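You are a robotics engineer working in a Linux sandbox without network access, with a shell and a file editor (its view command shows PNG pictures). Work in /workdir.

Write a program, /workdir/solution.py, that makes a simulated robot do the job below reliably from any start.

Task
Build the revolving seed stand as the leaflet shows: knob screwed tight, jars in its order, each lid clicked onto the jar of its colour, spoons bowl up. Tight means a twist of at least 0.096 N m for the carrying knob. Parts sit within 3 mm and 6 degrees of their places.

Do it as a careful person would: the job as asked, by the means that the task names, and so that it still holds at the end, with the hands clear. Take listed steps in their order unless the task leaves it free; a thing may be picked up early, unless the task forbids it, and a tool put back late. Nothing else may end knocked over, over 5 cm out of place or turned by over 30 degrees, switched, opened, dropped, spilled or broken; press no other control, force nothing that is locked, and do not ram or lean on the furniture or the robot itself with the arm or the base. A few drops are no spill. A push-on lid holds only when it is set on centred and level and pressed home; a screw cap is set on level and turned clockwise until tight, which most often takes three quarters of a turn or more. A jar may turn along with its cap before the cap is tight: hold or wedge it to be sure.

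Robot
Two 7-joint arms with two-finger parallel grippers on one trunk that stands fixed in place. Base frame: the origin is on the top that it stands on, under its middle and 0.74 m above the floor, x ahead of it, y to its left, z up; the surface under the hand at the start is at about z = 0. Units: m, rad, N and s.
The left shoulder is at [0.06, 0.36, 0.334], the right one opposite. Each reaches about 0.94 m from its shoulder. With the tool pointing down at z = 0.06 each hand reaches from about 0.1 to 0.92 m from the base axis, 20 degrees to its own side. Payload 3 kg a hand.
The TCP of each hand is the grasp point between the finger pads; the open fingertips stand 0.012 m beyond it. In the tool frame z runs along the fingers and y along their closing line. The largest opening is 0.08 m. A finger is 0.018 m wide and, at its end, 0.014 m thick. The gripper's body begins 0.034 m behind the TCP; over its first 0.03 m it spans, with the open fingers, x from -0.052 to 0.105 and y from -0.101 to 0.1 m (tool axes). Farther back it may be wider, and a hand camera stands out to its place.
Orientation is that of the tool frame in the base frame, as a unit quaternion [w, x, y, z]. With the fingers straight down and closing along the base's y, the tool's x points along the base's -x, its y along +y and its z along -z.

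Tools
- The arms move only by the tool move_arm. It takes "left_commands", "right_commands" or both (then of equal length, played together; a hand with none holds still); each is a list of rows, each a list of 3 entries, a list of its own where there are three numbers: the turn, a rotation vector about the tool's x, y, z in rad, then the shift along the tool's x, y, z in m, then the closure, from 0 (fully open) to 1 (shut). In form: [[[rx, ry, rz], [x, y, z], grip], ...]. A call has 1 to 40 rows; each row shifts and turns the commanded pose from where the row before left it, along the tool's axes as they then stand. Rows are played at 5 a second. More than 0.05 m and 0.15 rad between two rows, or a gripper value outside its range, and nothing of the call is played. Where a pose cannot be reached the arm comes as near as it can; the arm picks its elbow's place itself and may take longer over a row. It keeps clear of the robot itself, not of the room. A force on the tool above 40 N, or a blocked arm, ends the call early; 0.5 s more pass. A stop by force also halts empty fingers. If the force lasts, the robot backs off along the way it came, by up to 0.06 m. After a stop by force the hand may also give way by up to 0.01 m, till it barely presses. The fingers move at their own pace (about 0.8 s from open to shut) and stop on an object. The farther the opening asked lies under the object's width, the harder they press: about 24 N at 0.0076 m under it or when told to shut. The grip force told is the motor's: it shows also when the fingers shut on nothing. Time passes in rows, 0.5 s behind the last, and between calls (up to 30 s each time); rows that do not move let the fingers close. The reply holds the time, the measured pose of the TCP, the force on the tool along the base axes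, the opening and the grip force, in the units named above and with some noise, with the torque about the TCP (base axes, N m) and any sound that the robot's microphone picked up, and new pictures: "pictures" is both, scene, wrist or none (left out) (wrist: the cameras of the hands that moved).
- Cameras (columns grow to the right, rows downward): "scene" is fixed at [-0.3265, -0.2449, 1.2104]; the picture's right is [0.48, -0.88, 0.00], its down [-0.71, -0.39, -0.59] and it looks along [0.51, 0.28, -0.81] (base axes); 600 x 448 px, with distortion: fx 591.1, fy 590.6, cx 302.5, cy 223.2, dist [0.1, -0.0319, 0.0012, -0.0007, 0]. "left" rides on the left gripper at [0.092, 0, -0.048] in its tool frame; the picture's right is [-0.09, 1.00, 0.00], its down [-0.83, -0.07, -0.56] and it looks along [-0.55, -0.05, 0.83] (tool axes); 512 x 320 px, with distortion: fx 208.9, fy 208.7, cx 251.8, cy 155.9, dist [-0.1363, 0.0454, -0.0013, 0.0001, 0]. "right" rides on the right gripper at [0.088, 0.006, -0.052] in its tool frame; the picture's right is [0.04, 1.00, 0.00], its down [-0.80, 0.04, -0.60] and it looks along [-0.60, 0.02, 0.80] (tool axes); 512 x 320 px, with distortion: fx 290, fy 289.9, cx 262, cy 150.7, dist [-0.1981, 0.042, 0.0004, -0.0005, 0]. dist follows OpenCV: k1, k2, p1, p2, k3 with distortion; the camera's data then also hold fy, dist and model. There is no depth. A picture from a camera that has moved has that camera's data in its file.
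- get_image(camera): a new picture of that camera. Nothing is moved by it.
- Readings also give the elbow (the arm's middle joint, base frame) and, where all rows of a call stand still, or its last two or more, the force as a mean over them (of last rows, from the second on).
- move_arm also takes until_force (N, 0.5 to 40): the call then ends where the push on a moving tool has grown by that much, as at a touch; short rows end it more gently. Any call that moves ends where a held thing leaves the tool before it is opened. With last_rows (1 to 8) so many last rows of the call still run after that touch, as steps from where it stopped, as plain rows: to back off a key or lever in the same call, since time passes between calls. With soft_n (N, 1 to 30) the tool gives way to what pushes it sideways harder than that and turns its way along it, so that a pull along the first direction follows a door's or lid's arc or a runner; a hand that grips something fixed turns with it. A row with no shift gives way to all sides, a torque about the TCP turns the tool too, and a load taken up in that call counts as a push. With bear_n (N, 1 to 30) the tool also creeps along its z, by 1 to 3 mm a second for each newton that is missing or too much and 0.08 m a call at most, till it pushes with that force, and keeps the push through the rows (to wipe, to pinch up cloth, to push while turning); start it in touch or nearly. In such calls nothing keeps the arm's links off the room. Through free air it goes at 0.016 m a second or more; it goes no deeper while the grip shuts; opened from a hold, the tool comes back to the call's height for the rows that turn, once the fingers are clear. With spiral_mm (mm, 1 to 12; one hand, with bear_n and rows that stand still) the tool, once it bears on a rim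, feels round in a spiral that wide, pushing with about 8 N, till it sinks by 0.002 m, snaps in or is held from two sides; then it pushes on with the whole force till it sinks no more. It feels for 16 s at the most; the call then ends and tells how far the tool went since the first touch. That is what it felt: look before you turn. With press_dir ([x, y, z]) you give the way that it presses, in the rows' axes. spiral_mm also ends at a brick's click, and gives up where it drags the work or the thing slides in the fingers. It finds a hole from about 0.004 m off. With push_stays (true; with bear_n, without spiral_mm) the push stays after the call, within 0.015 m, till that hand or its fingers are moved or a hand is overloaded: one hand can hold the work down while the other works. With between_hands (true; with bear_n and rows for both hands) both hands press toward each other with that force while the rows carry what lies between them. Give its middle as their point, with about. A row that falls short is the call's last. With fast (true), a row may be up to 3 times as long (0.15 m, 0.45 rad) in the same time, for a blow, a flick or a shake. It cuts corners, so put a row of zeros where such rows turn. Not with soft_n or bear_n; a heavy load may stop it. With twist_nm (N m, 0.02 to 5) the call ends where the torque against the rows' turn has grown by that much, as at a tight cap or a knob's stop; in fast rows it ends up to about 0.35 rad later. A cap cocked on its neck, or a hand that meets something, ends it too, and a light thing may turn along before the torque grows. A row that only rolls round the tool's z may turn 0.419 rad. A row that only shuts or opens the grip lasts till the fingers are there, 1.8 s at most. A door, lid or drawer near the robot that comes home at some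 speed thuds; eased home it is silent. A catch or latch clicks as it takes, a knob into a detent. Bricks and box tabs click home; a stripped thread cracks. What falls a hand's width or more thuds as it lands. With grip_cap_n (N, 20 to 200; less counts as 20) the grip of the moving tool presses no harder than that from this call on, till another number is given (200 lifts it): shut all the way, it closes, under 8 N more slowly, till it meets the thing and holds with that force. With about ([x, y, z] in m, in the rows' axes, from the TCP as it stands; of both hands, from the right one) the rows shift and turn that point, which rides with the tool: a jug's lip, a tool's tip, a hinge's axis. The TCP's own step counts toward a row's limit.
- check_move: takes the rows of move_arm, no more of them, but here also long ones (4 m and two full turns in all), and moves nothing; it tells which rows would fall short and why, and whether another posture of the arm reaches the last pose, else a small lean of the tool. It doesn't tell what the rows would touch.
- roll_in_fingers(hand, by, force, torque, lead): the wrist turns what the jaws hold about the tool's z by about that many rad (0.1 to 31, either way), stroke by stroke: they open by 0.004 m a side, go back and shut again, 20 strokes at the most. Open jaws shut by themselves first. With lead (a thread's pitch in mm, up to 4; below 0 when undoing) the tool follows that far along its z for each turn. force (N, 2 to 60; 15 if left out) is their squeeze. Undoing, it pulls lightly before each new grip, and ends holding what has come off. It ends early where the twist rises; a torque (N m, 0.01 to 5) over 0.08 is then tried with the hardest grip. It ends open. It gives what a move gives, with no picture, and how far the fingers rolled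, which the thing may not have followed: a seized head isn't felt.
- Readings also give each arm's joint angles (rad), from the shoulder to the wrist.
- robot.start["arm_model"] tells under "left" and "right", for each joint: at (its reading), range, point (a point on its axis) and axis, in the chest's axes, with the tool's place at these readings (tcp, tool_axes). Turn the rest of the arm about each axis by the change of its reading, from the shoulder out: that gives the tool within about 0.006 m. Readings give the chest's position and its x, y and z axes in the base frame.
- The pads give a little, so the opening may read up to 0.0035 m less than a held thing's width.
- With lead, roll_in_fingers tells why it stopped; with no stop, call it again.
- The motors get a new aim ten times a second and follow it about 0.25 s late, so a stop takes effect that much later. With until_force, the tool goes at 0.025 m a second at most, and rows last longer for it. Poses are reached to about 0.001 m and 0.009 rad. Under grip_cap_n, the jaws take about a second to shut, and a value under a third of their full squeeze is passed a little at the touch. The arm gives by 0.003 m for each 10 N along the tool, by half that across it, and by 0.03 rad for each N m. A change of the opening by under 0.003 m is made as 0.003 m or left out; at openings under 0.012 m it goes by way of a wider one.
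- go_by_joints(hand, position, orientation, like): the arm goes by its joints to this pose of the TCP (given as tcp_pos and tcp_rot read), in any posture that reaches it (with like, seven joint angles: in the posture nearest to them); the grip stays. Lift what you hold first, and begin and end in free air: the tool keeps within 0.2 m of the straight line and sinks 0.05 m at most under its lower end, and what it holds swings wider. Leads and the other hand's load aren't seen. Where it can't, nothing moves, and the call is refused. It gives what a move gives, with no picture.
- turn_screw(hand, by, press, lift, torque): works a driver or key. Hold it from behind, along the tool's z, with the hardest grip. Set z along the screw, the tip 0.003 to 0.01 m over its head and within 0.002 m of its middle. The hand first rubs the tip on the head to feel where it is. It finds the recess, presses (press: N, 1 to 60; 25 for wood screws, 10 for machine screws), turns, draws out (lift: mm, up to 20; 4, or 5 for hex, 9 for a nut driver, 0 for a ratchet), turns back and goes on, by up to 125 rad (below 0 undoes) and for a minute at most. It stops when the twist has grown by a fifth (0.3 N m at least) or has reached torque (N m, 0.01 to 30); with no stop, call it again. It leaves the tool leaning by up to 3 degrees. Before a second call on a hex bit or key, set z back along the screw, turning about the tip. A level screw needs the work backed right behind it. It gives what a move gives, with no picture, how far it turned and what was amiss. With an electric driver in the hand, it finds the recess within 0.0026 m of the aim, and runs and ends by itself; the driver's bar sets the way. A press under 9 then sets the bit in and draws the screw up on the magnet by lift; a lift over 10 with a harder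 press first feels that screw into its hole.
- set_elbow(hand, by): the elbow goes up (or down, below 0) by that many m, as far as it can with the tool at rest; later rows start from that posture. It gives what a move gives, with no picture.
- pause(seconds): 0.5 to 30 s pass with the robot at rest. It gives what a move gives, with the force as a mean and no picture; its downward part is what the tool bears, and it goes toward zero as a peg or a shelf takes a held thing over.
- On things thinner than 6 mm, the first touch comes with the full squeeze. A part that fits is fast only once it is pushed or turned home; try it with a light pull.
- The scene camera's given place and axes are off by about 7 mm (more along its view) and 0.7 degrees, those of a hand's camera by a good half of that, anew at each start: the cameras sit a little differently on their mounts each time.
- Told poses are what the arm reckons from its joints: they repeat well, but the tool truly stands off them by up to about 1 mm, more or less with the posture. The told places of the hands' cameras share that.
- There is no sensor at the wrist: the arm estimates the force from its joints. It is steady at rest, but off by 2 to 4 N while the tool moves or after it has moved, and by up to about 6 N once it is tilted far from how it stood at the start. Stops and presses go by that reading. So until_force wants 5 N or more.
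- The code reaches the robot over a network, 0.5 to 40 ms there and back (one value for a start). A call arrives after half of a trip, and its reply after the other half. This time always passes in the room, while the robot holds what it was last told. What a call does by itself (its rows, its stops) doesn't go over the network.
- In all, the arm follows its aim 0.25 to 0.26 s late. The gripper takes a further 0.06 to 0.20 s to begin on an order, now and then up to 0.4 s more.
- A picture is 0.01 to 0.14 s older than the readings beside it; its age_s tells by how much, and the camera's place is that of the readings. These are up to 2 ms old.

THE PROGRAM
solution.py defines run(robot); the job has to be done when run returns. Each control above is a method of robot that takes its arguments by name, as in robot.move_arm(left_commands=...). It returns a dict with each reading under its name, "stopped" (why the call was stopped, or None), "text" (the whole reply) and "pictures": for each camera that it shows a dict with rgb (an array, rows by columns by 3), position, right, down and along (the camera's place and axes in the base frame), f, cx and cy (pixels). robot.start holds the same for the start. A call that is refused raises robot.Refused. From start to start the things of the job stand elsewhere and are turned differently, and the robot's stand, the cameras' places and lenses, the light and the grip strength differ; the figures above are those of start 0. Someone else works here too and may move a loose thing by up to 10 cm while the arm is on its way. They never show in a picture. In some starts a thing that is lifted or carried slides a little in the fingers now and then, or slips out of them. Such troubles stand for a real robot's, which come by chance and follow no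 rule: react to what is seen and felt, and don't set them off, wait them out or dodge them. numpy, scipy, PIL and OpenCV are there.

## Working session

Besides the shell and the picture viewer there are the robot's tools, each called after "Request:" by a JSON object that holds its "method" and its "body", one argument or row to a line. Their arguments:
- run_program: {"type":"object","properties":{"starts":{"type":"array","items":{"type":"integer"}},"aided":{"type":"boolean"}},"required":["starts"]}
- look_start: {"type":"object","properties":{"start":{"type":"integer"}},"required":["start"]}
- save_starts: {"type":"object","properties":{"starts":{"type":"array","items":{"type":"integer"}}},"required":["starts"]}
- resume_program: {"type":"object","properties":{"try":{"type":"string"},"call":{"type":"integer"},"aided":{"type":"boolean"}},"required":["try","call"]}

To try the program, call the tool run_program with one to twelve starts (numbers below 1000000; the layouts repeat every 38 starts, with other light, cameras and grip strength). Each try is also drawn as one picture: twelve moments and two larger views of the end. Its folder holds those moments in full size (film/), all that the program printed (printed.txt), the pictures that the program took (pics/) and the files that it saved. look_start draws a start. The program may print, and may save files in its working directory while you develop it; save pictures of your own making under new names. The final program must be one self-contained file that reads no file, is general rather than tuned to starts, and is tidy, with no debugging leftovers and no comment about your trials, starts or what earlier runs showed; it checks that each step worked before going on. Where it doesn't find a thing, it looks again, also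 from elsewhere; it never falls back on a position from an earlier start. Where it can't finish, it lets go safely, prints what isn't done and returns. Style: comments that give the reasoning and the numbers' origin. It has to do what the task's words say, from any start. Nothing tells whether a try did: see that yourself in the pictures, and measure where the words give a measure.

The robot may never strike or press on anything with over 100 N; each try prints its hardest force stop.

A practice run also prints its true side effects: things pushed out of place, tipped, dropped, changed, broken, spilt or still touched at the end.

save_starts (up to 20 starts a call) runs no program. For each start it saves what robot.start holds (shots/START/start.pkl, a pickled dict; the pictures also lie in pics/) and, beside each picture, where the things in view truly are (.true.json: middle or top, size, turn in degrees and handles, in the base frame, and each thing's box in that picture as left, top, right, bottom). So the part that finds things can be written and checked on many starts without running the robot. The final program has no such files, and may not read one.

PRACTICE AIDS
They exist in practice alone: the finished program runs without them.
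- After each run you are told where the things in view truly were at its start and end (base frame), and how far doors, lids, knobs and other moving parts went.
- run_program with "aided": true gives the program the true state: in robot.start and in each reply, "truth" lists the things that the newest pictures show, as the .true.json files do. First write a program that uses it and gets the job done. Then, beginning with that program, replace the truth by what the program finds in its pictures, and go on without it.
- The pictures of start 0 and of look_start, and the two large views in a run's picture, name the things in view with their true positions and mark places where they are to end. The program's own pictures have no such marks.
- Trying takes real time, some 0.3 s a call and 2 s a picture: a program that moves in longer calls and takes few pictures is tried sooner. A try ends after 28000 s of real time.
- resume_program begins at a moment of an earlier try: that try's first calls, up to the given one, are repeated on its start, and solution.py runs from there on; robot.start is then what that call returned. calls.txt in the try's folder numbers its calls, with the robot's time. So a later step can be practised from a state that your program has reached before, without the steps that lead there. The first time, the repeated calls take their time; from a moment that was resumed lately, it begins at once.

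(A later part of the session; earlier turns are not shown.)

```bash
cd /workdir && cat dev/p3_arm.py dev/p4_plan.py
```

```text
# ---------------------------------------------------------------------------------------------
# The arms
# ---------------------------------------------------------------------------------------------

def hand_balls(opening):
    """The hand as balls (x, y, z, radius) in the tool frame, from the gripper's data sheet."""
    half = opening / 2
    # Fingers: 18 wide, 14 thick at the pads and flaring out to 27 above them.
    balls = [(x, side * (half + y), z, 0) for side in (-1, 1) for x in (-9, 0, 9)
             for y, z in ((0, 12), (14, 12), (14, -4), (21, -13), (27, -22))]
    # Palm, from 34 behind the TCP; the box on its -x side; the camera on its +x side.
    balls += [(x, y, -42, 8) for x in (-13, 0, 13) for y in np.linspace(-96, 96, 15)]
    balls += [(0, y, -68, 26) for y in np.linspace(-80, 80, 7)]
    balls += [(x, y, -50, 5) for x in (-35, -49) for y in (-13, 0, 13)]
    balls += [(x, y, z, 14) for x, z in ((84, -64), (102, -58)) for y in (-14, 14)]
    # The column up to the wrist.
    balls += [(0, 0, z, 52) for z in (-105, -150, -200, -240)] + [(70, 0, -95, 25)]
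    return np.array(balls, float)


class Kinematics:
    """The arm's joints from robot.start["arm_model"], to rank poses before check_move is asked."""

    FREE = [0, 1, 3, 4, 5, 6]  # joint 3 stays at 0, the elbow-up posture that the arm prefers

    def __init__(self, model, chest):
        self.rest = np.array(model["at"])
        self.low, self.high = np.array(model["range"]).T
        self.points = (np.array(model["point"]) + chest) * 1000
        self.axes = unit(np.array(model["axis"]))
        self.tcp = (np.array(model["tcp"]) + chest) * 1000
        self.tool = np.array(model["tool_axes"]).T
        self.shoulder = self.points[0]

    def bearing(self, places):
        reach = np.asarray(places)[..., :2] - self.shoulder[:2]
        return np.arctan2(reach[..., 1], reach[..., 0])

    def forward(self, joints):
        rotation, shift, points, axes = np.eye(3)[None], np.zeros((len(joints), 3)), [], []
        for point, axis, change in zip(self.points, self.axes, (joints - self.rest).T):
            points.append(rotation @ point + shift)
            rotation = rotation @ turn(np.outer(change, axis))
            axes.append(rotation @ axis)
            shift = points[-1] - rotation @ point
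        return (rotation @ self.tcp + shift, rotation @ self.tool,
                np.stack(points, 1), np.stack(axes, 1))

    def solve(self, poses):
        """Joint angles, their least distance to a limit (-1: out of reach) and the joints' places."""
        poses = np.atleast_2d(poses)
        goal, bearing = tool_axes(poses), self.bearing(poses)
        # Newton steps from a half-bent arm that already faces the goal and has its wrist rolled.
        joints = np.tile([0.0, 0.1, 0.0, 2.2, 0.0, 0.9, 0.0], (len(poses), 1))
        joints[:, 0] = bearing * self.axes[0, 2]
        joints[:, 6] = (bearing - poses[:, 3]) * self.axes[0, 2]
        for _ in range(12):
            tcp, tool, points, axes = self.forward(joints)
            twist = Rotation.from_matrix(goal @ tool.transpose(0, 2, 1)).as_rotvec()
            error = np.c_[(poses[:, :3] - tcp) / 300, twist]
            rows = np.dstack([np.cross(axes, tcp[:, None] - points) / 300, axes])[:, self.FREE]
            step = np.linalg.solve(rows @ rows.transpose(0, 2, 1) + 0.002 * np.eye(6),
                                   rows @ error[..., None])[..., 0]
            joints[:, self.FREE] += step / np.maximum(1, 2 * abs(step).max(1, keepdims=True))
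        slack = np.minimum(joints - self.low, self.high - joints).min(1)
        return joints, np.where(np.linalg.norm(error, axis=1) < 0.003, slack, -1), points


class Arm:
    """One arm. It keeps the commanded pose, since the rows of move_arm are steps from that."""

    def __init__(self, robot, side, room):
        self.robot, self.side, self.room = robot, side, room
        self.kin = Kinematics(robot.start["arm_model"][side], robot.start["chest position"])
        room.shoulders.append(self.kin.shoulder)
        self.outward = np.sign(self.kin.shoulder[1])
        self.mount = np.zeros(6)  # correction of the camera's told place and axes
        self.table = -5.0  # the table's height as this arm reckons it, until it is felt
        self.calibrated = False
        self.heard = ""
        self.load = self.in_hand = None  # the Thing in the fingers, and its pose in the tool frame
        self.read(robot.start)
        self.opening = self.width
        self.take_measured_pose()

    def read(self, reply):
        self.text = reply["text"]
        self.heard += " ".join(line for line in self.text.splitlines() if "heard" in line)
        self.tcp = np.array(reply[self.side + "_tcp_pos"]) * 1000 - self.table * UP
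        self.axes = Rotation.from_quat(np.roll(reply[self.side + "_tcp_rot"], -1)).as_matrix()
        self.joints = np.array(reply[self.side + "_joint angles"])
        self.width = reply[self.side + "_gripper_width"] * 1000
        self.push = reply[self.side + "_contact_force"][2]
        self.twist = reply[self.side + "_ft_torque"][2]
        if self.load is not None:
            self.load.become(replace(self.in_hand).move(self.tcp, self.axes, 0))

    def hold(self, thing):
        self.load, self.in_hand = thing, replace(thing).move(-self.tcp, self.axes.T, self.tcp)

    def view(self):
        return View(self, self.robot.get_image(camera=self.side)["pictures"][self.side])

    def take_measured_pose(self):
        self.aim, self.aim_axes = self.tcp, self.axes

    @property
    def pose(self):
        """The commanded pose; its yaw is unwound by the wrist's roll, which spans over a half turn."""
        rough = self.kin.bearing(self.aim) - self.joints[6] * self.kin.axes[0, 2]
        closing, along = self.aim_axes[:, 1], self.aim_axes[:, 2]
        yaw = rough + wrap(np.arctan2(-closing[0], closing[1]) - rough)
        return np.r_[self.aim, yaw, np.arctan2(-along @ heading(yaw), -along[2])]

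    def polar(self, pose):
        """(radius, bearing, z, yaw against the bearing, lean) about the shoulder."""
        bearing = self.kin.bearing(pose)
        return np.array([apart(pose, self.kin.shoulder), bearing, pose[2], pose[3] - bearing, pose[4]])

    def from_polar(self, radius, bearing, z, yaw, lean):
        return np.r_[(self.kin.shoulder + radius * heading(bearing))[:2], z, yaw + bearing, lean]

    def poses(self, place, yaws, lean):
        """Poses at one place, their yaws unwound toward the middle of the wrist's roll."""
        middle = self.kin.bearing(place) - (self.kin.low[6] + self.kin.high[6]) / 2 * self.kin.axes[0, 2]
        return np.array([np.r_[place, middle + wrap(yaw - middle), lean] for yaw in yaws])

    # -- moves --------------------------------------------------------------------------------

    def rows(self, poses):
        place, axes, rows = self.aim, self.aim_axes, []
        closure = float(np.clip(1 - self.opening / 80, 0, 1))
        for pose, next_axes in zip(poses, tool_axes(poses)):
            rows.append([turn_between(axes, next_axes).tolist(),
                         ((pose[:3] - place) @ axes / 1000).tolist(), closure])
            place, axes = pose[:3], next_axes
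        return {self.side + "_commands": rows}

    def play(self, poses, **options):
        """Move through poses, one a row. True if a touch or twist that was asked for ended it."""
        for part in np.array_split(np.array(poses), -(-len(poses) // 40)):
            start = self.aim
            reply = self.robot.move_arm(**self.rows(part), **options)
            self.read(reply)
            self.aim, self.aim_axes = part[-1, :3], tool_axes(part[-1])
            why = reply["stopped"] or ("out of reach" if "out of reach" in self.text else "")
            if "as was asked" in why and "until_force" in options:
                # After a touch the commanded pose lies on the rows' line, level with the tool.
                line = unit(self.aim - start)
                self.aim = start + line * ((self.tcp - start) @ line)
                return True
            if why or "bear_n" in options:
                self.take_measured_pose()
            if why and "asked" not in why:
                raise Setback(f"the {self.side} arm stopped: {why}")
            if why:
                return True
        return False

    def line(self, goal, step=15.0, **options):
        """Straight move, at most `step` mm and 0.14 rad a row (a row may turn 0.15)."""
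        start = self.pose
        count = max(np.linalg.norm(goal[:3] - start[:3]) / step, np.hypot(*(goal - start)[3:]) / 0.13)
        return self.play(np.linspace(start, goal, int(count) + 2)[1:], **options)

    def rest(self, rows=1, **options):
        return self.play([self.pose] * rows, **options)

    def grip(self, opening, **options):
        self.opening = opening
        self.rest(**options)

    def settle(self, target, point=0 * UP):
        """Bring a point of the tool frame right over a target. The joints stick, so that the tool
        stops up to 1.5 mm off its aim; the aim is moved on by what is missing."""
        for _ in range(5):
            miss = (target - self.tcp - self.axes @ point)[:2]
            if np.linalg.norm(miss) < 0.25:
                break
            self.line(self.pose + np.r_[miss, 0, 0, 0], 5)

    def sink(self, by, force, step=5.0):
        """Straight down; True if a touch ended it."""
        return self.line(raised(self.pose, -by), step, until_force=force)

    # -- planning -----------------------------------------------------------------------------

    def sweep(self, corners, step):
        """Poses along corners given in polar form: arcs about the shoulder keep the elbow's bend."""
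        poses = []
        for a, b in zip(corners, corners[1:]):
            radius, bearing, z, yaw, lean = b - a
            length = np.linalg.norm([radius, bearing * max(a[0], b[0]), z * (2 if z < 0 else 1)])
            count = max(length, np.hypot(yaw + bearing, lean) * max(step / 0.13, 110)) / step
            poses += [self.from_polar(*p) for p in np.linspace(a, b, int(np.ceil(count)) + 1)[1:]]
        return np.array(poses or [self.from_polar(*corners[-1])])

    def clearance(self, poses, opening, skip=(), load=()):
        """For each pose: the slack of the joints, and the gap from hand, wrist and load to the room."""
        poses = np.atleast_2d(poses)
        _, slack, joints = self.kin.solve(poses)
        hand = hand_balls(opening)
        centres = [poses[:, None, :3] + hand[:, :3] @ tool_axes(poses).transpose(0, 2, 1)]
        # The wrist and the lower forearm, about 130 mm thick with their housings.
        centres += [(joints[:, 4] + share * (joints[:, 3] - joints[:, 4]))[:, None]
                    for share in (0, 0.2, 0.4)]
        centres += [poses[:, None, :3] + np.reshape(load, (-1, 3))]
        radii = np.r_[hand[:, 3], [70] * 3, np.zeros(len(load))]
        centres = np.concatenate(centres, 1)
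        over_table = np.where(radii > 0, centres[..., 2], np.inf)  # only the fingers come close to it
        return slack, (np.minimum(self.room.gap(centres, skip), over_table) - radii).min(1)

    def rate(self, poses, opening, skip=(), swing=(0,)):
        """What it costs to come down to each pose and swing there; infinite where that can't be done."""
        changes = np.array([[0, 0, 0, yaw, 0] for yaw in swing] + [[0, 0, 90, 0, 0]])
        slack, gap = np.reshape(self.clearance((poses + changes[:, None]).reshape(-1, 5), opening, skip),
                                (2, len(changes), -1)).min(1)
        stretch = (np.linalg.norm(poses[:, :2] - self.kin.shoulder[:2], axis=1) - 450) / 250
        cost = 0.15 / slack.clip(0.01) + 12 / gap.clip(1, 30) + stretch ** 2 + 0.1 * abs(poses[:, 3] - self.pose[3])
        return np.where((slack > 0.04) & (gap > 2.5), cost, np.inf)

    def load_points(self):
        """The underside of what is carried, from the TCP, as a disc that covers any turn of it."""
        if self.load is None:
            return ()
        reach = (self.load.shape.mesh[:, ::4] @ self.load.axes.T + self.load.place - self.tcp).reshape(-1, 3)
        radius = np.linalg.norm(reach[:, :2], axis=1).max()
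        depth = max(-reach[:, 2].min(), np.linalg.norm(self.in_hand.place))
        return np.concatenate([share * radius * AROUND[::2] - depth * UP for share in (0.3, 0.65, 1)])

    def route(self, goal, then=()):
        """The lowest clear way to a pose from which the poses `then` are in reach too, or None."""
        start, end = self.polar(self.pose), self.polar(goal)
        skip, load, asked = [self.load], self.load_points(), 0
        lowest = max(start[2], end[2])
        for z in [lowest] + [z for z in (110, 140, 175, 215, 260, 320, 380) if z > lowest + 10]:
            a, b = at_height(start, z), at_height(end, z)
            # Either straight on, or with all turning done in the roomy middle of the arm's reach.
            middle = np.r_[450, np.clip((a[1] + b[1]) / 2, -0.7, 0.7), z]
            ends = self.clearance([self.from_polar(*a), self.from_polar(*b)], self.opening, skip, load)
            for via in ([], [np.r_[middle, a[3], a[4] / 2], np.r_[middle, b[3], b[4] / 2]]):
                slack, gap = self.clearance(self.sweep([a, *via, b], 15), self.opening, skip, load)
                if slack.min() < 0 or gap.min() < np.clip(ends[1].min() - 2, 2, 15):
                    continue
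                corners = [start, a, *via, b, end]
                poses = self.sweep(corners, 45)
                poses = [*poses[::-(len(poses) // 30 + 1)][::-1], *then]
                if "fall short" not in self.robot.check_move(**self.rows(poses))["text"]:
                    return corners
                asked += 1
                if asked == 3:
                    return None
        return None

    def travel(self, goal):
        if np.allclose(goal, self.pose, atol=0.01):
            return
        corners = self.route(goal)
        if corners is None:
            raise NoWay(f"the {self.side} arm finds no clear way")
        self.play(self.sweep(corners, 45 if self.load is None else 30))

    def park(self):
        """High and swung out to its own side, where it leaves the table to the other arm."""
        self.travel(self.from_polar(280, 0.6 * self.outward, 380, 0, 0))



# ---------------------------------------------------------------------------------------------
# Choosing grips and places
# ---------------------------------------------------------------------------------------------

ANY_YAW = np.arange(24) * np.pi / 12
SWING = 0.28  # a tight ring is worked down by turning it this far to either side
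STROKE = 2.1  # the knob is turned so far with each grip
WIDE, NARROW = 18, 9  # how far the fingers open beyond a part's width: on the table, and on the stand


@dataclass
class Way:
    """How a part is taken, and where it is let go."""
    cost: float
    part: Thing
    arm: Arm
    pick: np.ndarray
    width: float
    upright: float  # the hand's lean at which the part is upright
    drop: np.ndarray = None
    to_seat: bool = False


def cheapest(ways):
    return sorted((way for way in ways if np.isfinite(way.cost)), key=lambda way: way.cost)


@contextmanager
def supposed(thing, **changes):
    """Plan as if a thing were otherwise."""
    real = vars(thing).copy()
    vars(thing).update(changes)
    yield
    vars(thing).update(real)


def grip_height(part, lean):
    """The TCP over a part's origin; the fingertips' lowest corner stays 1.5 mm clear."""
    return max(part.handling.grip, part.handling.floor + 1.5 + 12 * np.cos(lean) + 9 * abs(np.sin(lean)))


class Planner:
    def __init__(self, room, arms):
        self.room, self.arms = room, arms

    def grips(self, part, skip=()):
        """The best way to take a part for each arm and lean."""
        width = part.handling.width
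        if part.lying:
            # With the pads across it, leaning the hand the other way stands it up. Past these leans
            # the gripper's box or its camera would meet the table. End to end it can only be shifted.
            yaw, head = np.arctan2(part.axes[1, 2], part.axes[0, 2]), at_height(part.along(47), 15.8)
            kinds = [(head, [yaw], lean, width, lean - part.tilt) for lean in (0.82, 0.74, 0.36, 0, -0.36)]
            kinds += [(head, [yaw + np.pi], lean, width, lean + part.tilt) for lean in (-0.44, -0.3, 0, 0.36, 0.72)]
            kinds += [(at_height(part.middle, 15.8), [yaw - np.pi / 2, yaw + np.pi / 2], lean,
                       part.shape.height, np.inf) for lean in (0, 0.36, -0.36)]
        else:
            kinds = [(part.along(grip_height(part, lean)), ANY_YAW, lean, width, lean) for lean in Handling.leans]
        for arm, (place, yaws, lean, width, upright) in itertools.product(self.arms, kinds):
            poses = arm.poses(place, yaws, lean)
            costs = arm.rate(poses, width + WIDE, [part, *skip]) + 0.5 * (not arm.calibrated)
            if part.shape is SPOON:  # its bowl goes between the fingers best when it is flat to them
                costs += 8 * np.sin(poses[:, 3] - part.yaw) ** 2
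            if np.isfinite(costs.min()):
                yield Way(costs.min(), part, arm, poses[costs.argmin()], width, upright)

    def seating(self, arm, part, lean, skip=()):
        """The best pose that holds a part in its seat, and its cost."""
        room = self.room
        if part in room.column:
            yaws, skip = ANY_YAW, [*room.column, *skip]
            swing = np.linspace(0, -STROKE, 7) if part is room.knob else (-SWING, 0, SWING)
        else:  # the fingers have room only if they close across the spoke
            yaws, swing = room.spoke(part) + np.add.outer([0, np.pi], [0, -0.15, 0.15]).ravel(), (0,)
            skip = [part, room.plate, *room.jars, *skip]
        poses = arm.poses(room.seat(part) + grip_height(part, lean) * UP, yaws, lean)
        costs = arm.rate(poses, part.handling.width + NARROW, skip, swing)
        return costs.min(), poses[costs.argmin()]

    def to_seat(self, part):
        """The ways to take a part straight to its seat, the best first. An upright hand is preferred."""
        found = []
        for way in self.grips(part):
            if way.upright in part.handling.leans:
                cost, drop = self.seating(way.arm, part, way.upright)
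                found.append(replace(way, cost=way.cost + cost + 5 * abs(way.upright), drop=drop, to_seat=True))
        return cheapest(found)

    @staticmethod
    def to_spot(grips, spot, stand_up):
        found = []
        for way in grips:
            z, lean = (way.part.handling.grip, way.upright) if stand_up else way.pick[[2, 4]]
            if abs(lean) < 1.25:
                drops = way.arm.poses(at_height(spot, z), ANY_YAW, lean)
                found += [replace(way, cost=way.cost + cost + 2 * abs(lean), drop=drop)
                          for drop, cost in zip(drops, way.arm.rate(drops, way.width + WIDE, [way.part]))]
        return cheapest(found)

    def free_spots(self, part):
        """Bare places on the table between the arms: roomy ones first, and of those the nearer."""
        room, radius = self.room, 45 if part.lying else part.shape.radius
        gap = room.gap(TABLE + 3 * UP, [part]) - radius
        reach = np.array([np.linalg.norm((TABLE - shoulder)[..., :2], axis=2) for shoulder in room.shoulders])
        way = np.linalg.norm(TABLE - part.place, axis=2)
        usable = (gap > 12) & (TABLE[..., 0] > 180) & (abs(TABLE[..., 1]) < 400) & (reach.min(0) > 320) & (way > 25)
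        if part is not room.foot:
            gap = np.minimum(gap, np.linalg.norm(TABLE - room.foot.place, axis=2) - 125 - radius)
        chart = usable * (gap > 0) * (300 + gap.clip(0, 80) - 0.08 * way - 0.3 * (reach.max(0) - 600).clip(0))
        return [spot for spot in peaks(chart, 14, 40) if chart[(TABLE == spot).all(2)][0] > 0]

    def site_is_good(self):
        """Whether the whole stand can be built where the foot is, however the plate ends up turned."""
        room, loose = self.room, self.room.parts[1:]

        def served(part):
            return any(np.isfinite(self.seating(arm, part, part.handling.leans[0], loose)[0]) for arm in self.arms)

        good = room.gap(room.foot.place + 30 * UP, room.parts) > 85 and all(map(served, room.column[1:]))
        for yaw in ANY_YAW[::2]:
            with supposed(room.plate, place=room.foot.place, axes=turn(yaw * UP)):
                good = good and served(room.spoons[0])
        return good

    def can_go_on(self, part, next_up):
        if part is self.room.foot:
            return self.site_is_good()
        if part.lying:
            return any(self.to_spot(self.grips(part), part.middle, stand_up=True))
        return any(self.to_seat(part) if next_up else self.grips(part))

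    def relays(self, part, next_up=False):
        """The ways to put a part on a free spot from which it can go on: upright, or else better turned."""
        grips = list(self.grips(part))
        spots = self.free_spots(part) if grips else []
        for stand_up, spot in itertools.product((True, False) if part.lying else (False,), spots):
            for way in self.to_spot(grips, spot, stand_up)[:8 if part.lying and not stand_up else 2]:
                rotation = tool_axes(way.drop) @ tool_axes(way.pick).T
                then = replace(part).move(way.drop[:3] - way.pick[:3], rotation, way.pick[:3])
                with supposed(part, place=then.place, axes=then.axes):
                    good = self.can_go_on(part, next_up)
                if good:
                    yield way

    def is_in_the_way(self, part):
        """Whether the finished stand would stand on a part, or leave no room to take it."""
        room = self.room
        with supposed(room.foot, shape=FINISHED):
            return apart(part.middle, room.foot.place) < 105 or not any(self.grips(part, room.parts[1:]))

    def ways(self, part, next_up=True):
        """Straight to its seat if that can be done; else by a free spot; else a neighbour goes first."""
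        def own_ways():
            return itertools.chain(self.to_seat(part) if next_up else (), self.relays(part, next_up))

        yield from own_ways()
        neighbours = self.room.solids([part, self.room.canister, *self.room.spoons, *self.room.built])
        for other in sorted(neighbours, key=lambda other: apart(other.place, part.place))[:4]:
            with supposed(other, place=None):
                helps = any(own_ways())
            if helps:
                yield from self.relays(other)
```

```bash
cd /workdir && cat dev/p5_job.py dev/hooks.py
```

```text
# ---------------------------------------------------------------------------------------------
# The job
# ---------------------------------------------------------------------------------------------

HOVER = 60  # the fingertips wait this far over a grip, clear of the part
TOUCH = 7  # N; the force reading wanders by up to 4 N in a move
HOME = 1.8  # a part this near to its seat's height is home; the task allows 3 mm


class Builder:
    def __init__(self, robot):
        self.room = Room()
        self.arms = [Arm(robot, side, self.room) for side in ("left", "right")]
        self.planner = Planner(self.room, self.arms)
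        self.way = None  # the way of the part that is in hand

    # -- looking ------------------------------------------------------------------------------

    def sweep_views(self, stations):
        """Pictures from high up, with the hands drawn in; stations are (swing toward the middle, lean)."""
        views = []
        for arm in self.arms:
            self.make_room_for(arm)
            for swing, lean in stations:
                with suppress(NoWay):
                    arm.travel(arm.from_polar(280, -swing * arm.outward, 380, 0, lean))
                    views.append(arm.view())
        return views

    def first_survey(self):
        # Until the wall is known, the hands only rise, draw in and stay upright.
        for arm in self.arms:
            arm.opening = 80
            start = arm.polar(arm.pose)
            arm.play(arm.sweep([start, at_height(start, 390), np.r_[280, start[1], 390, start[3:]]], 40))
        views = self.sweep_views([(0.8, 0), (0.3, 0), (-0.3, 0)])
        self.room.find_leaflet(views)
        views += self.sweep_views([(1.35, 0.45), (0.75, 0.45), (0.1, 0.45)])
        self.room.find_all(views, self.arms)

    def survey(self, attempt):
        """Find everything anew, from other places at each attempt."""
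        room, off = self.room, (0.15, -0.15, 0)[attempt % 3]
        views = self.sweep_views([(1.3 + off, 0.5), (0.7 + off, 0.45), (0.5 - off, 0.1), (off, 0.4), (-0.5, 0.3)])
        if room.built:
            room.see_stand(views, reach=110)
        room.find_all(views)

    def make_room_for(self, arm):
        for other in self.arms:
            if other is not arm:
                other.park()

    def calibrate(self, arm):
        """Feel the table's height, then set the camera right on the foot and what lies about it."""
        room = self.room
        for spot in self.planner.free_spots(replace(room.sleeve, place=room.foot.place)):
            poses = arm.poses(at_height(spot, 12), ANY_YAW, 0)
            costs = arm.rate(poses, 20)
            if np.isfinite(costs.min()):
                break
        else:
            raise Setback("there is no bare spot at which to feel the table")
        arm.opening = 20
        pose = poses[costs.argmin()]
        arm.travel(raised(pose, HOVER))
        if arm.sink(HOVER - 14, TOUCH) or not arm.sink(30, TOUCH, step=1.2):
            raise Setback("the table isn't where it was seen")
        error = arm.tcp[2] - 12  # the fingertips stand 12 mm beyond the TCP
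        arm.table, arm.aim = arm.table + error, arm.aim - error * UP
        arm.line(raised(pose, HOVER))
        arm.opening, views = 80, []
        # An error of the mount turns with the hand, while the things stay: that tells them apart.
        for yaw, z in ((-1.6, 170), (0, 230), (1.6, 170), (3.0, 200), (0, 150)):
            with suppress(NoWay):
                arm.travel(arm.poses(at_height(room.foot.place, z), [arm.kin.bearing(room.foot.place) + yaw], 0)[0])
                views.append(arm.view())
        column = [thing for thing in room.column if thing in room.built or thing is room.foot]
        groups = [column] + [[thing] for thing in room.solids([*room.built, room.foot, room.canister, *room.spoons])]
        fit(groups, views, ON_TABLE, room.screens, [arm], reaches=(10, 8, 5, 3, 2, 1.5, 1.5))
        arm.calibrated = True

    def views_from(self, arm, pose, aside):
        """Pictures from both sides of a pose, which see round whatever hides the middle."""
        views = []
        for side in (1, -1):
            with suppress(NoWay):
                arm.travel(pose + np.r_[side * aside * heading(pose[3] + np.pi / 2), 0, 0])
                views.append(arm.view())
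        arm.travel(pose)
        return views + [arm.view()] * (len(views) < 2) if len(views) < 2 else views

    def see_stand(self, views):
        if self.room.see_stand(views) < SEEN:
            raise Setback("the stand isn't where it was")

    def see_part(self, part, views):
        before = replace(part)
        turns = either_way(0.3, 0.1) if part.lying else either_way(part.shape.period / 2, 0.1)
        search([part], views, level_grid((0, 0), 9, 1.5), turns, self.room.screens, part.middle)
        fit([[part]], views, IN_SEAT if part.shape is SPOON else ON_TABLE, self.room.screens)
        if search([part], views, others=self.room.screens) < SEEN:
            part.become(before)
            raise Setback(f"the {part.name} isn't where it was")

    def see_load(self, arm):
        """Look how the part sits in the fingers now, as it may have slid."""
        part, view = arm.load, arm.view()
        if abs(arm.width - self.way.width) > 3.5:
            raise Setback(f"the {part.name} isn't in the fingers")
        grip = Thing("grip", Shape(), arm.tcp, turn(arm.pose[3] * UP))
        fit([[grip, part]], [view], IN_HAND, self.room.screens, reaches=(9, 6, 4, 3, 2, 1.5))
        if search([part], [view], others=self.room.screens) < 0.2:
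            raise Setback(f"the {part.name} sits badly in the fingers")
        arm.hold(part)
        return view

    # -- taking and leaving -------------------------------------------------------------------

    def choose(self, ways):
        """The first way that the robot's own check allows too."""
        for way in itertools.islice(ways, 12):
            self.make_room_for(way.arm)
            if all(way.arm.route(raised(pose, HOVER), [pose]) for pose in (way.pick, way.drop)):
                return way
        raise Setback("no hand can take it and place it")

    def take(self, way):
        arm, part, self.way = way.arm, way.part, way
        arm.opening, hover, before = min(way.width + WIDE, 80), raised(way.pick, HOVER), replace(part)
        if part.shape in (SPOON, KNOB):  # one picture tells little about how far off a slim thing is
            self.see_part(part, self.views_from(arm, hover, 35))
        else:
            arm.travel(hover)
            self.see_part(part, [arm.view()])
        way.pick[:2] = (part.place + part.axes @ before.local(way.pick[:3]))[:2]
        if part.lying:
            way.pick[3] += turn_between(np.eye(3), part.axes @ before.axes.T)[2]
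        arm.line(raised(way.pick, HOVER - 10))
        if arm.sink(HOVER - 10, TOUCH) and arm.tcp[2] > way.pick[2] + 1.5:
            raise Setback(f"the hand met something on its way to the {part.name}")
        arm.settle(way.pick[:3])
        arm.grip(0)
        if abs(arm.width - way.width) > 3:
            raise Setback(f"the fingers missed the {part.name}")
        # The pads have centred it and set it square to themselves.
        closing, axis = arm.axes[:, 1], part.axes[:, 2]
        if np.isfinite(way.upright):
            pinched = part.along(part.local(arm.tcp)[2])
            part.move(closing * (closing @ (arm.tcp - pinched)), turn(np.cross(closing, axis) * (closing @ axis)), pinched)
        arm.hold(part)
        arm.line(raised(arm.pose, 35), 6)
        self.see_load(arm)

    def let_go(self, arm, by):
        arm.load = None
        arm.grip(min(arm.width + by, 80))
        arm.line(raised(arm.pose, HOVER), 12)

    def set_down(self, arm, pose):
        arm.travel(raised(pose, 35))
        arm.settle(pose[:3])
        if not arm.sink(30, TOUCH):
            arm.sink(6, TOUCH, step=1.5)
        self.let_go(arm, WIDE)

    # -- fitting ------------------------------------------------------------------------------

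    def start(self, arm, part, pose):
        """Bring a part that is in hand into the mouth of its seat."""
        room, entry = self.room, part.handling.entry
        top = max(thing.along(thing.shape.height)[2] for thing in room.built)
        hover = raised(pose, top + 12 - part.handling.home)
        if part in (room.dish, room.plate):  # these hide the stand, which was seen just before
            arm.travel(hover)
        else:
            self.see_stand(self.views_from(arm, hover, 50))
        cost, pose = self.planner.seating(arm, part, pose[4])
        if np.isinf(cost):
            raise Setback(f"the {part.name}'s seat has moved out of reach")
        arm.travel(at_height(pose, hover[2]))
        for gap in (12, 3):
            # Lean the hand by as much as the part has swung in the fingers.
            pose = arm.pose + np.r_[0, 0, 0, 0, np.cross(part.axes[:, 2], UP) @ arm.axes[:, 1]]
            pose[:3] = at_height(room.seat(part), entry + gap) - tool_axes(pose) @ arm.in_hand.place
            if arm.line(pose, 5, until_force=TOUCH):
                raise Setback(f"the {part.name} met something over its seat")
            if gap > 3:
                self.see_load(arm)
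        arm.settle(room.seat(part), arm.in_hand.place)
        if arm.sink(part.place[2] - entry + 6, TOUCH, step=1.2) and not room.is_started(part):
            arm.rest(10, bear_n=7, spiral_mm=4, press_dir=(-UP @ arm.aim_axes).tolist())
        if not room.is_started(part):
            raise Setback(f"the {part.name} didn't go in")

    def lower(self, arm, part):
        """Take a part down to its seat; a ring that sits tight is worked down by turning it to and fro."""
        home = part.handling.home
        if part.place[2] > home + 6:
            arm.sink(part.place[2] - home - 4, 10, step=3)
        if part.place[2] > home + 0.5:
            arm.sink(part.place[2] - home + 1.5, TOUCH, step=1.2)
        yaw, stuck = arm.pose[3], 0
        for side in itertools.cycle((1, -1)):
            before = part.place[2]
            if before < home + 0.5 or stuck == 3 or part not in self.room.column:
                break
            # The arm gives 0.3 mm for each newton, so an aim 9.5 mm under the tool is a push of 32 N.
            z = max(arm.aim[2] - 3, arm.tcp[2] - 9.5)
            arm.line(np.r_[arm.aim[:2], z, yaw + side * SWING, arm.pose[4]])
            stuck = stuck + 1 if part.place[2] > before - 0.3 and (arm.push > 22 or before < home + HOME) else 0
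        arm.line(at_height(arm.pose, arm.tcp[2]))

    def click(self, arm, lid):
        """Press a lid on, 5 N harder at each step, until it is heard to snap."""
        while arm.tcp[2] - arm.aim[2] < 9.5 and lid.place[2] > lid.handling.home - 6:
            arm.line(raised(arm.pose, -1.5))
            if "snap" in arm.heard:
                break
        arm.line(raised(arm.pose, lid.handling.home - lid.place[2] + arm.tcp[2] - arm.aim[2]), 3)
        if "snap" not in arm.heard:
            raise Setback(f"the {lid.name} didn't click")

    def screw(self, arm, knob):
        """Turn the knob down stroke by stroke, until it bears a twist well over the 0.096 N m asked.

        The torque reading drifts by about 0.1 N m while the arm moves, so the twist is taken at
        rest, as what the reading loses when the fingers open.
        """
        yaw, pitch = arm.pose[3], 1.25
        arm.grip(0, grip_cap_n=30)  # the pads then slip before the thread is harmed
        for _ in range(32):  # the thread is 7 turns long at most; the rest is for it to catch
            start = arm.tcp
            goal = np.r_[arm.aim[:2], start[2] - 1 - pitch * STROKE / (2 * np.pi), yaw - STROKE, 0]
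            if arm.line(goal, twist_nm=0.2):
                arm.line(arm.pose - [0, 0, 0, 0.12, 0])
            loaded, axis = arm.twist, arm.tcp
            arm.load = None
            arm.grip(knob.handling.width + NARROW)
            twist = abs(loaded - arm.twist)
            if twist > 0.13 and knob.place[2] < knob.handling.home + 3:
                print(f"The knob is tight: it bore {twist:.2f} N m.")
                return
            arm.line(np.r_[arm.aim[:2], axis[2], yaw, 0])
            arm.settle(axis)
            arm.grip(0)
            arm.hold(knob)
        raise Setback("the knob doesn't get tight")

    def drive_home(self, arm, part):
        room = self.room
        (self.screw if part is room.knob else self.click if part in room.lids else self.lower)(arm, part)
        felt = part.place[2] - part.handling.home
        self.let_go(arm, NARROW)
        arm.rest(grip_cap_n=200)
        arm.opening = 80
        views = self.views_from(arm, at_height(arm.pose, max(arm.aim[2], 150)), 50)
        self.see_stand(views)
        search([part], views, either_way(8, 1), others=room.screens)
        fit([[part]], views, ON_ITS_WAY, room.screens)
        if search([part], views, others=room.screens) < SEEN or np.linalg.norm(part.place - room.seat(part)) > 3:
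            raise Setback(f"the {part.name} isn't seen in its place")
        if part in room.column:
            part.place, part.axes = room.seat(part), turn(part.yaw * UP)
        room.built.append(part)

    # -- the steps ----------------------------------------------------------------------------

    def carry_out(self, ways):
        way = self.choose(ways)
        arm, part = way.arm, way.part
        if not arm.calibrated:
            self.calibrate(arm)
        if way.to_seat and part in (self.room.dish, self.room.plate):
            arm.opening = 80
            self.see_stand(self.views_from(arm, at_height(way.drop, 150), 50))
        self.take(way)
        if way.to_seat:
            arm.heard = ""
            self.start(arm, part, way.drop)
            self.drive_home(arm, part)
        else:
            self.set_down(arm, way.drop)
            self.see_part(part, [arm.view()])

    def advance(self):
        """Do the next thing that the leaflet's next step needs."""
        room, planner = self.room, self.planner
        missing = [part.name for part in room.parts if part.place is None]
        if missing:
            raise Setback("not found: " + ", ".join(missing))
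        part = next(part for part in room.parts if part not in room.built)
        if part is not room.foot:
            self.carry_out(planner.ways(part))
        elif not planner.site_is_good():
            self.carry_out(planner.ways(part, next_up=False))
        elif crowding := [other for other in room.parts[3:] if planner.is_in_the_way(other)]:
            self.carry_out(planner.ways(crowding[0], next_up=False))
        else:
            room.built.append(part)

    def withdraw(self):
        """Empty the hands safely and lift them."""
        for arm in self.arms:
            if arm.load is not None and arm.width > self.way.width - 4 and not self.room.is_started(arm.load):
                with suppress(Setback):
                    arm.line(raised(arm.pose, 30), 6)
                    self.set_down(arm, self.way.pick)
            if arm.opening == 0:
                self.let_go(arm, NARROW)
            arm.line(at_height(arm.pose, max(arm.aim[2], 180)))
            arm.opening = 80

    def build(self):
        self.first_survey()
        setbacks = 0
        while len(self.room.built) < len(self.room.parts) and setbacks < MOST_SETBACKS:
            try:
                self.advance()
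            except Setback as trouble:
                print(f"Setback: {trouble}.")
                setbacks += 1
                self.withdraw()
                self.survey(setbacks)
        for arm in self.arms:
            arm.park()


MOST_SETBACKS = 12


def run(robot):
    builder = Builder(robot)
    builder.build()
    left = [part.name for part in builder.room.parts if part not in builder.room.built]
    print("Not done: " + ", ".join(left) if left else "The stand is built.")

# ======================= development hooks (not part of the final program) =======================
import pickle,time,traceback,functools
np.set_printoptions(precision=2,suppress=True,linewidth=250)
_D=dict(n=0,pics=[],truth={},clock=0,depth=0,B=None)
def LOG(*a):
    with open('log.txt','a') as f: print(f"{_D['n']:4d} {_D['clock']:6.1f}"+' '*_D['depth'],*a,file=f)
_print=print
def print(*a,**k):
    if 'file' not in k: LOG('PRINT',*a)
    _print(*a,**k)
_NAMES={'iron stand foot':'foot','thrust bearing':'bearing','turning dish':'dish','spacer sleeve':'sleeve','jar plate':'plate','carrying knob':'knob','seed spoon':'spoon','steel canister lid':'canister'}
def _tn(n): return _NAMES.get(n,n.replace('seed ','').replace('jar lid','lid'))
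def _cmp(t):
    if t.place is None: return f'{t.name}:None'
    T=_D['truth'].get('spoon' if t.shape is SPOON else t.name); s=f'{t.name}{t.place.round(1)}t{np.degrees(t.tilt):.1f}'
    if not T: return s
    u=min(T,key=lambda u:apart(np.array(u['centre'])*1000,t.middle)); e=t.middle+_D['B'].arms[0].table*UP-np.array(u['centre'])*1000
    return s+f" err{e.round(1)}T{u['tilt']}"
class _Robot:
    def __init__(s,r): s.r=r; s.start=r.start; s.Refused=r.Refused
    def __getattr__(s,name):
        def call(**k):
            r=getattr(s.r,name)(**k); _D['n']+=1; _D['clock']=r.get('clock',_D['clock'])
            if name=='get_image':
                g={}
                for t in r.get('truth') or []: g.setdefault(_tn(t['name']),[]).append(t)
                _D['truth'].update(g); _D['last']=r.get('truth')
            if name=='check_move' and 'short' in r['text']: LOG('check',r['text'][:260].replace('\n',' '))
            if name=='move_arm':
                h='left' if 'left_commands' in k else 'right'; o={a:b for a,b in k.items() if 'commands' not in a and a!='press_dir'}
                x=' | '.join(l[:200] for l in r['text'].split('\n') if not l.startswith(('stops so far','clock','left_','right_','chest','left joints','right joints'))).replace("the force on the tool changed by as much as was asked; the commanded pose now lies on the row's line, as far along as the tool got",'touch')
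                LOG('.',h[0],len(k[h+'_commands']),o or '',(np.array(r[h+'_tcp_pos'])*1000).round(1),'F',np.array(r[h+'_contact_force']).round(0),'M',r[h+'_ft_torque'][2],'w',round(r[h+'_gripper_width']*1000,1),r[h+'_gripper_force'],x)
            return r
        return call
def _wrap(cls,name,after=None,before=None):
    f=getattr(cls,name)
    @functools.wraps(f)
    def g(self,*a,**k):
        if before: LOG('>',name,before(self,*a,**k))
        _D['depth']+=1
        try: r=f(self,*a,**k)
        except Setback as e:
            if not getattr(e,'told',0): e.told=1; LOG('!',name,e,'score',_D.get('score'),_D.get('who'))
            raise
        finally: _D['depth']-=1
        if after: LOG('<',name,after(self,r,*a,**k))
        return r
    setattr(cls,name,g)
_search=search
def search(g,*a,**k):
    r=_search(g,*a,**k); _D['score']=round(float(r),2)
    if len(g[-1].shape.profile): _D['who']=_cmp(g[-1])
    return r
_view=Arm.view
def _v(a):
    v=_view(a); p=dict(v.picture); rm=a.room
    p.update(hand=a.side,tcp=a.tcp+a.table*UP,axes=a.axes,w=a.width,truth=_D.get('last'),n=_D['n'],mount=a.mount,table=a.table,load=a.load and a.load.name,built=[t.name for t in rm.built],things={t.name:(t.place,t.axes) for t in rm.parts+[rm.leaflet,rm.wall,rm.block,rm.canister]})
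    _D['pics'].append(p); LOG('. pic',len(_D['pics'])-1); return v
Arm.view=_v
_wrap(Room,'find_leaflet',lambda s,r,v:(s.leaflet.place,round(np.degrees(s.leaflet.yaw)),s.clockwise,'wall',s.leaflet.local(s.wall.place),round(np.degrees(s.wall.yaw)),_D['score']))
_wrap(Room,'find_all',lambda s,r,*a:' '.join(c for c in (_cmp(t) for t in s.parts+[s.canister]) if 'err' not in c or max(abs(float(x)) for x in c.split('err[')[1].split(']')[0].split()[:2])>4))
_wrap(Room,'see_stand',lambda s,r,*a,**k:f'{r:.2f} '+_cmp(s.foot)+(f' plate yaw {np.degrees(s.plate.yaw):.1f} t{np.degrees(s.plate.tilt):.1f} {s.plate.place-s.foot.place}' if s.plate in s.built else ''))
_wrap(Builder,'calibrate',lambda s,r,a:(a.side,round(a.table,2),a.mount*[1,1,1,1e3,1e3,1e3]),lambda s,a:a.mount*[1,1,1,1e3,1e3,1e3])
_wrap(Builder,'see_part',lambda s,r,p,v:f"{_D['score']} "+_cmp(p))
_wrap(Builder,'see_load',lambda s,r,a:f"{_D['score']} {a.in_hand.place} {a.in_hand.axes[:,2]} "+_cmp(a.load),lambda s,a:f'{a.in_hand.place} {a.in_hand.axes[:,2]}')
_wrap(Builder,'choose',lambda s,w,*a:f'=== {w.part.name} {w.arm.side} {w.pick} -> {w.drop} seat={w.to_seat}')
_wrap(Builder,'start',lambda s,r,a,p,*x:f'miss {(p.place-s.room.seat(p)).round(1)}')
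_wrap(Builder,'drive_home',lambda s,r,a,p:f"OK {_D['score']} {_D['who']}")
for _n in ('lower','click','screw'): _wrap(Builder,_n,lambda s,r,a,p:f'felt {p.place[2]-p.handling.home:.1f}')
for _n in ('take','set_down','advance'): _wrap(Builder,_n)
_init=Builder.__init__
def _i(s,r): _init(s,r); _D['B']=s
Builder.__init__=_i
_run=run
def run(robot):
    try: _run(_Robot(robot))
    except BaseException: LOG('! CRASH',traceback.format_exc()); raise
    finally: LOG('< cpu',round(time.process_time())); pickle.dump(_D['pics'],open('log.pkl','wb'))
```

Request:
{"method": "run_program", "body": {
  "starts": [15,7],
  "aided": true
}}

```text
start 15: the program ran to its end; ended at 372 s after 343 calls; force stops 0; side effects: none; picture: runs/023_start15/film.png
truly, at the start (base frame, m): iron stand foot middle [0.424, 0.045, 0.04], turned -124.0 degrees; thrust bearing middle [0.251, 0.024, 0.0], turned 23.0 degrees; turning dish middle [0.362, 0.294, 0.004], turned -107.0 degrees; spacer sleeve middle [0.295, 0.024, 0.002], turned -169.0 degrees; jar plate middle [0.544, 0.406, 0.005], turned 166.0 degrees; green seed jar middle [0.208, -0.033, 0.026], turned 116.0 degrees; yellow seed jar middle [0.12, -0.092, 0.026], turned -107.0 degrees; pink seed jar middle [0.248, 0.139, 0.026], turned 109.0 degrees; seed spoon middle [0.379, -0.101, 0.054], turned -100.0 degrees; seed spoon middle [0.371, -0.15, 0.054], turned -100.0 degrees; seed spoon middle [0.362, -0.199, 0.054], turned -100.0 degrees; carrying knob middle [0.474, 0.166, 0.009], turned -109.0 degrees; green jar lid middle [0.237, -0.291, 0.001], turned 54.0 degrees; yellow jar lid middle [0.3, -0.103, 0.001], turned -45.0 degrees; pink jar lid middle [0.145, 0.264, 0.001], turned -43.0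 degrees; steel canister lid middle [0.506, -0.496, 0.095], turned -160.0 degrees
truly, at the end (base frame, m): iron stand foot middle [0.424, 0.045, 0.04], turned -124.0 degrees; turning dish middle [0.425, 0.045, 0.03], turned -84.0 degrees; jar plate middle [0.544, 0.406, 0.005], turned 166.0 degrees; green seed jar middle [0.208, -0.033, 0.026], turned 116.0 degrees; yellow seed jar middle [0.12, -0.092, 0.026], turned -107.0 degrees; carrying knob middle [0.182, 0.058, 0.009], turned -90.0 degrees; pink jar lid middle [0.145, 0.264, 0.001], turned -43.0 degrees; steel canister lid middle [0.506, -0.496, 0.095], turned -160.0 degrees; steel canister middle [0.506, -0.496, 0.048], turned -160.0 degrees
Setback: the stand isn't where it was.
Setback: not found: dish.
Setback: not found: dish.
Not done: dish, sleeve, plate, knob, green jar, pink jar, yellow jar, green lid, pink lid, yellow lid, spoon 1, spoon 2, spoon 3

start 7: the program ran to its end; ended at 344 s after 323 calls; force stops 0; side effects: none; picture: runs/023_start7/film.png
truly, at the start (base frame, m): iron stand foot middle [0.322, 0.034, 0.043], turned -99.0 degrees; thrust bearing middle [0.14, 0.03, 0.003], turned 45.0 degrees; turning dish middle [0.508, 0.264, 0.007], turned 89.0 degrees; spacer sleeve middle [0.174, 0.128, 0.005], turned 70.0 degrees; jar plate middle [0.247, 0.461, 0.008], turned 6.0 degrees; green seed jar middle [0.287, 0.134, 0.029], turned -166.0 degrees; yellow seed jar middle [0.055, -0.139, 0.029], turned 157.0 degrees; pink seed jar middle [0.323, -0.222, 0.029], turned -177.0 degrees; seed spoon middle [0.489, -0.08, 0.057], turned -107.0 degrees; seed spoon middle [0.474, -0.128, 0.057], turned -107.0 degrees; seed spoon middle [0.46, -0.176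, 0.057], turned -107.0 degrees; carrying knob middle [0.468, 0.136, 0.012], turned -46.0 degrees; green jar lid middle [0.225, -0.128, 0.004], turned -120.0 degrees; yellow jar lid middle [0.225, -0.224, 0.004], turned -23.0 degrees; pink jar lid middle [0.49, 0.041, 0.004], turned 12.0 degrees; leaflet middle [0.678, 0.029, 0.131], turned -103.0 degrees
truly, at the end (base frame, m): iron stand foot middle [0.321, 0.034, 0.043], turned -99.0 degrees; turning dish middle [0.321, 0.034, 0.033], turned 37.0 degrees; spacer sleeve middle [0.174, 0.128, 0.005], turned 70.0 degrees; jar plate middle [0.247, 0.461, 0.008], turned 6.0 degrees; green seed jar middle [0.287, 0.134, 0.029], turned -166.0 degrees; yellow seed jar middle [0.055, -0.139, 0.029], turned 157.0 degrees; seed spoon middle [0.489, -0.08, 0.057], turned -107.0 degrees; seed spoon middle [0.474, -0.128, 0.057], turned -107.0 degrees; seed spoon middle [0.46, -0.176, 0.057], turned -107.0 degrees; carrying knob middle [0.468, 0.136, 0.012], turned -46.0 degrees; green jar lid middle [0.225, -0.128, 0.004], turned -120.0 degrees; pink jar lid middle [0.49, 0.041, 0.004], turned 12.0 degrees; steel canister lid middle [0.562, -0.482, 0.098], turned 140.0 degrees; steel canister middle [0.562, -0.483, 0.051], turned 140.0 degrees
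Setback: the stand isn't where it was.
Setback: not found: dish.
Setback: not found: dish.
Not done: dish, sleeve, plate, knob, green jar, pink jar, yellow jar, green lid, pink lid, yellow lid, spoon 1, spoon 2, spoon 3
```

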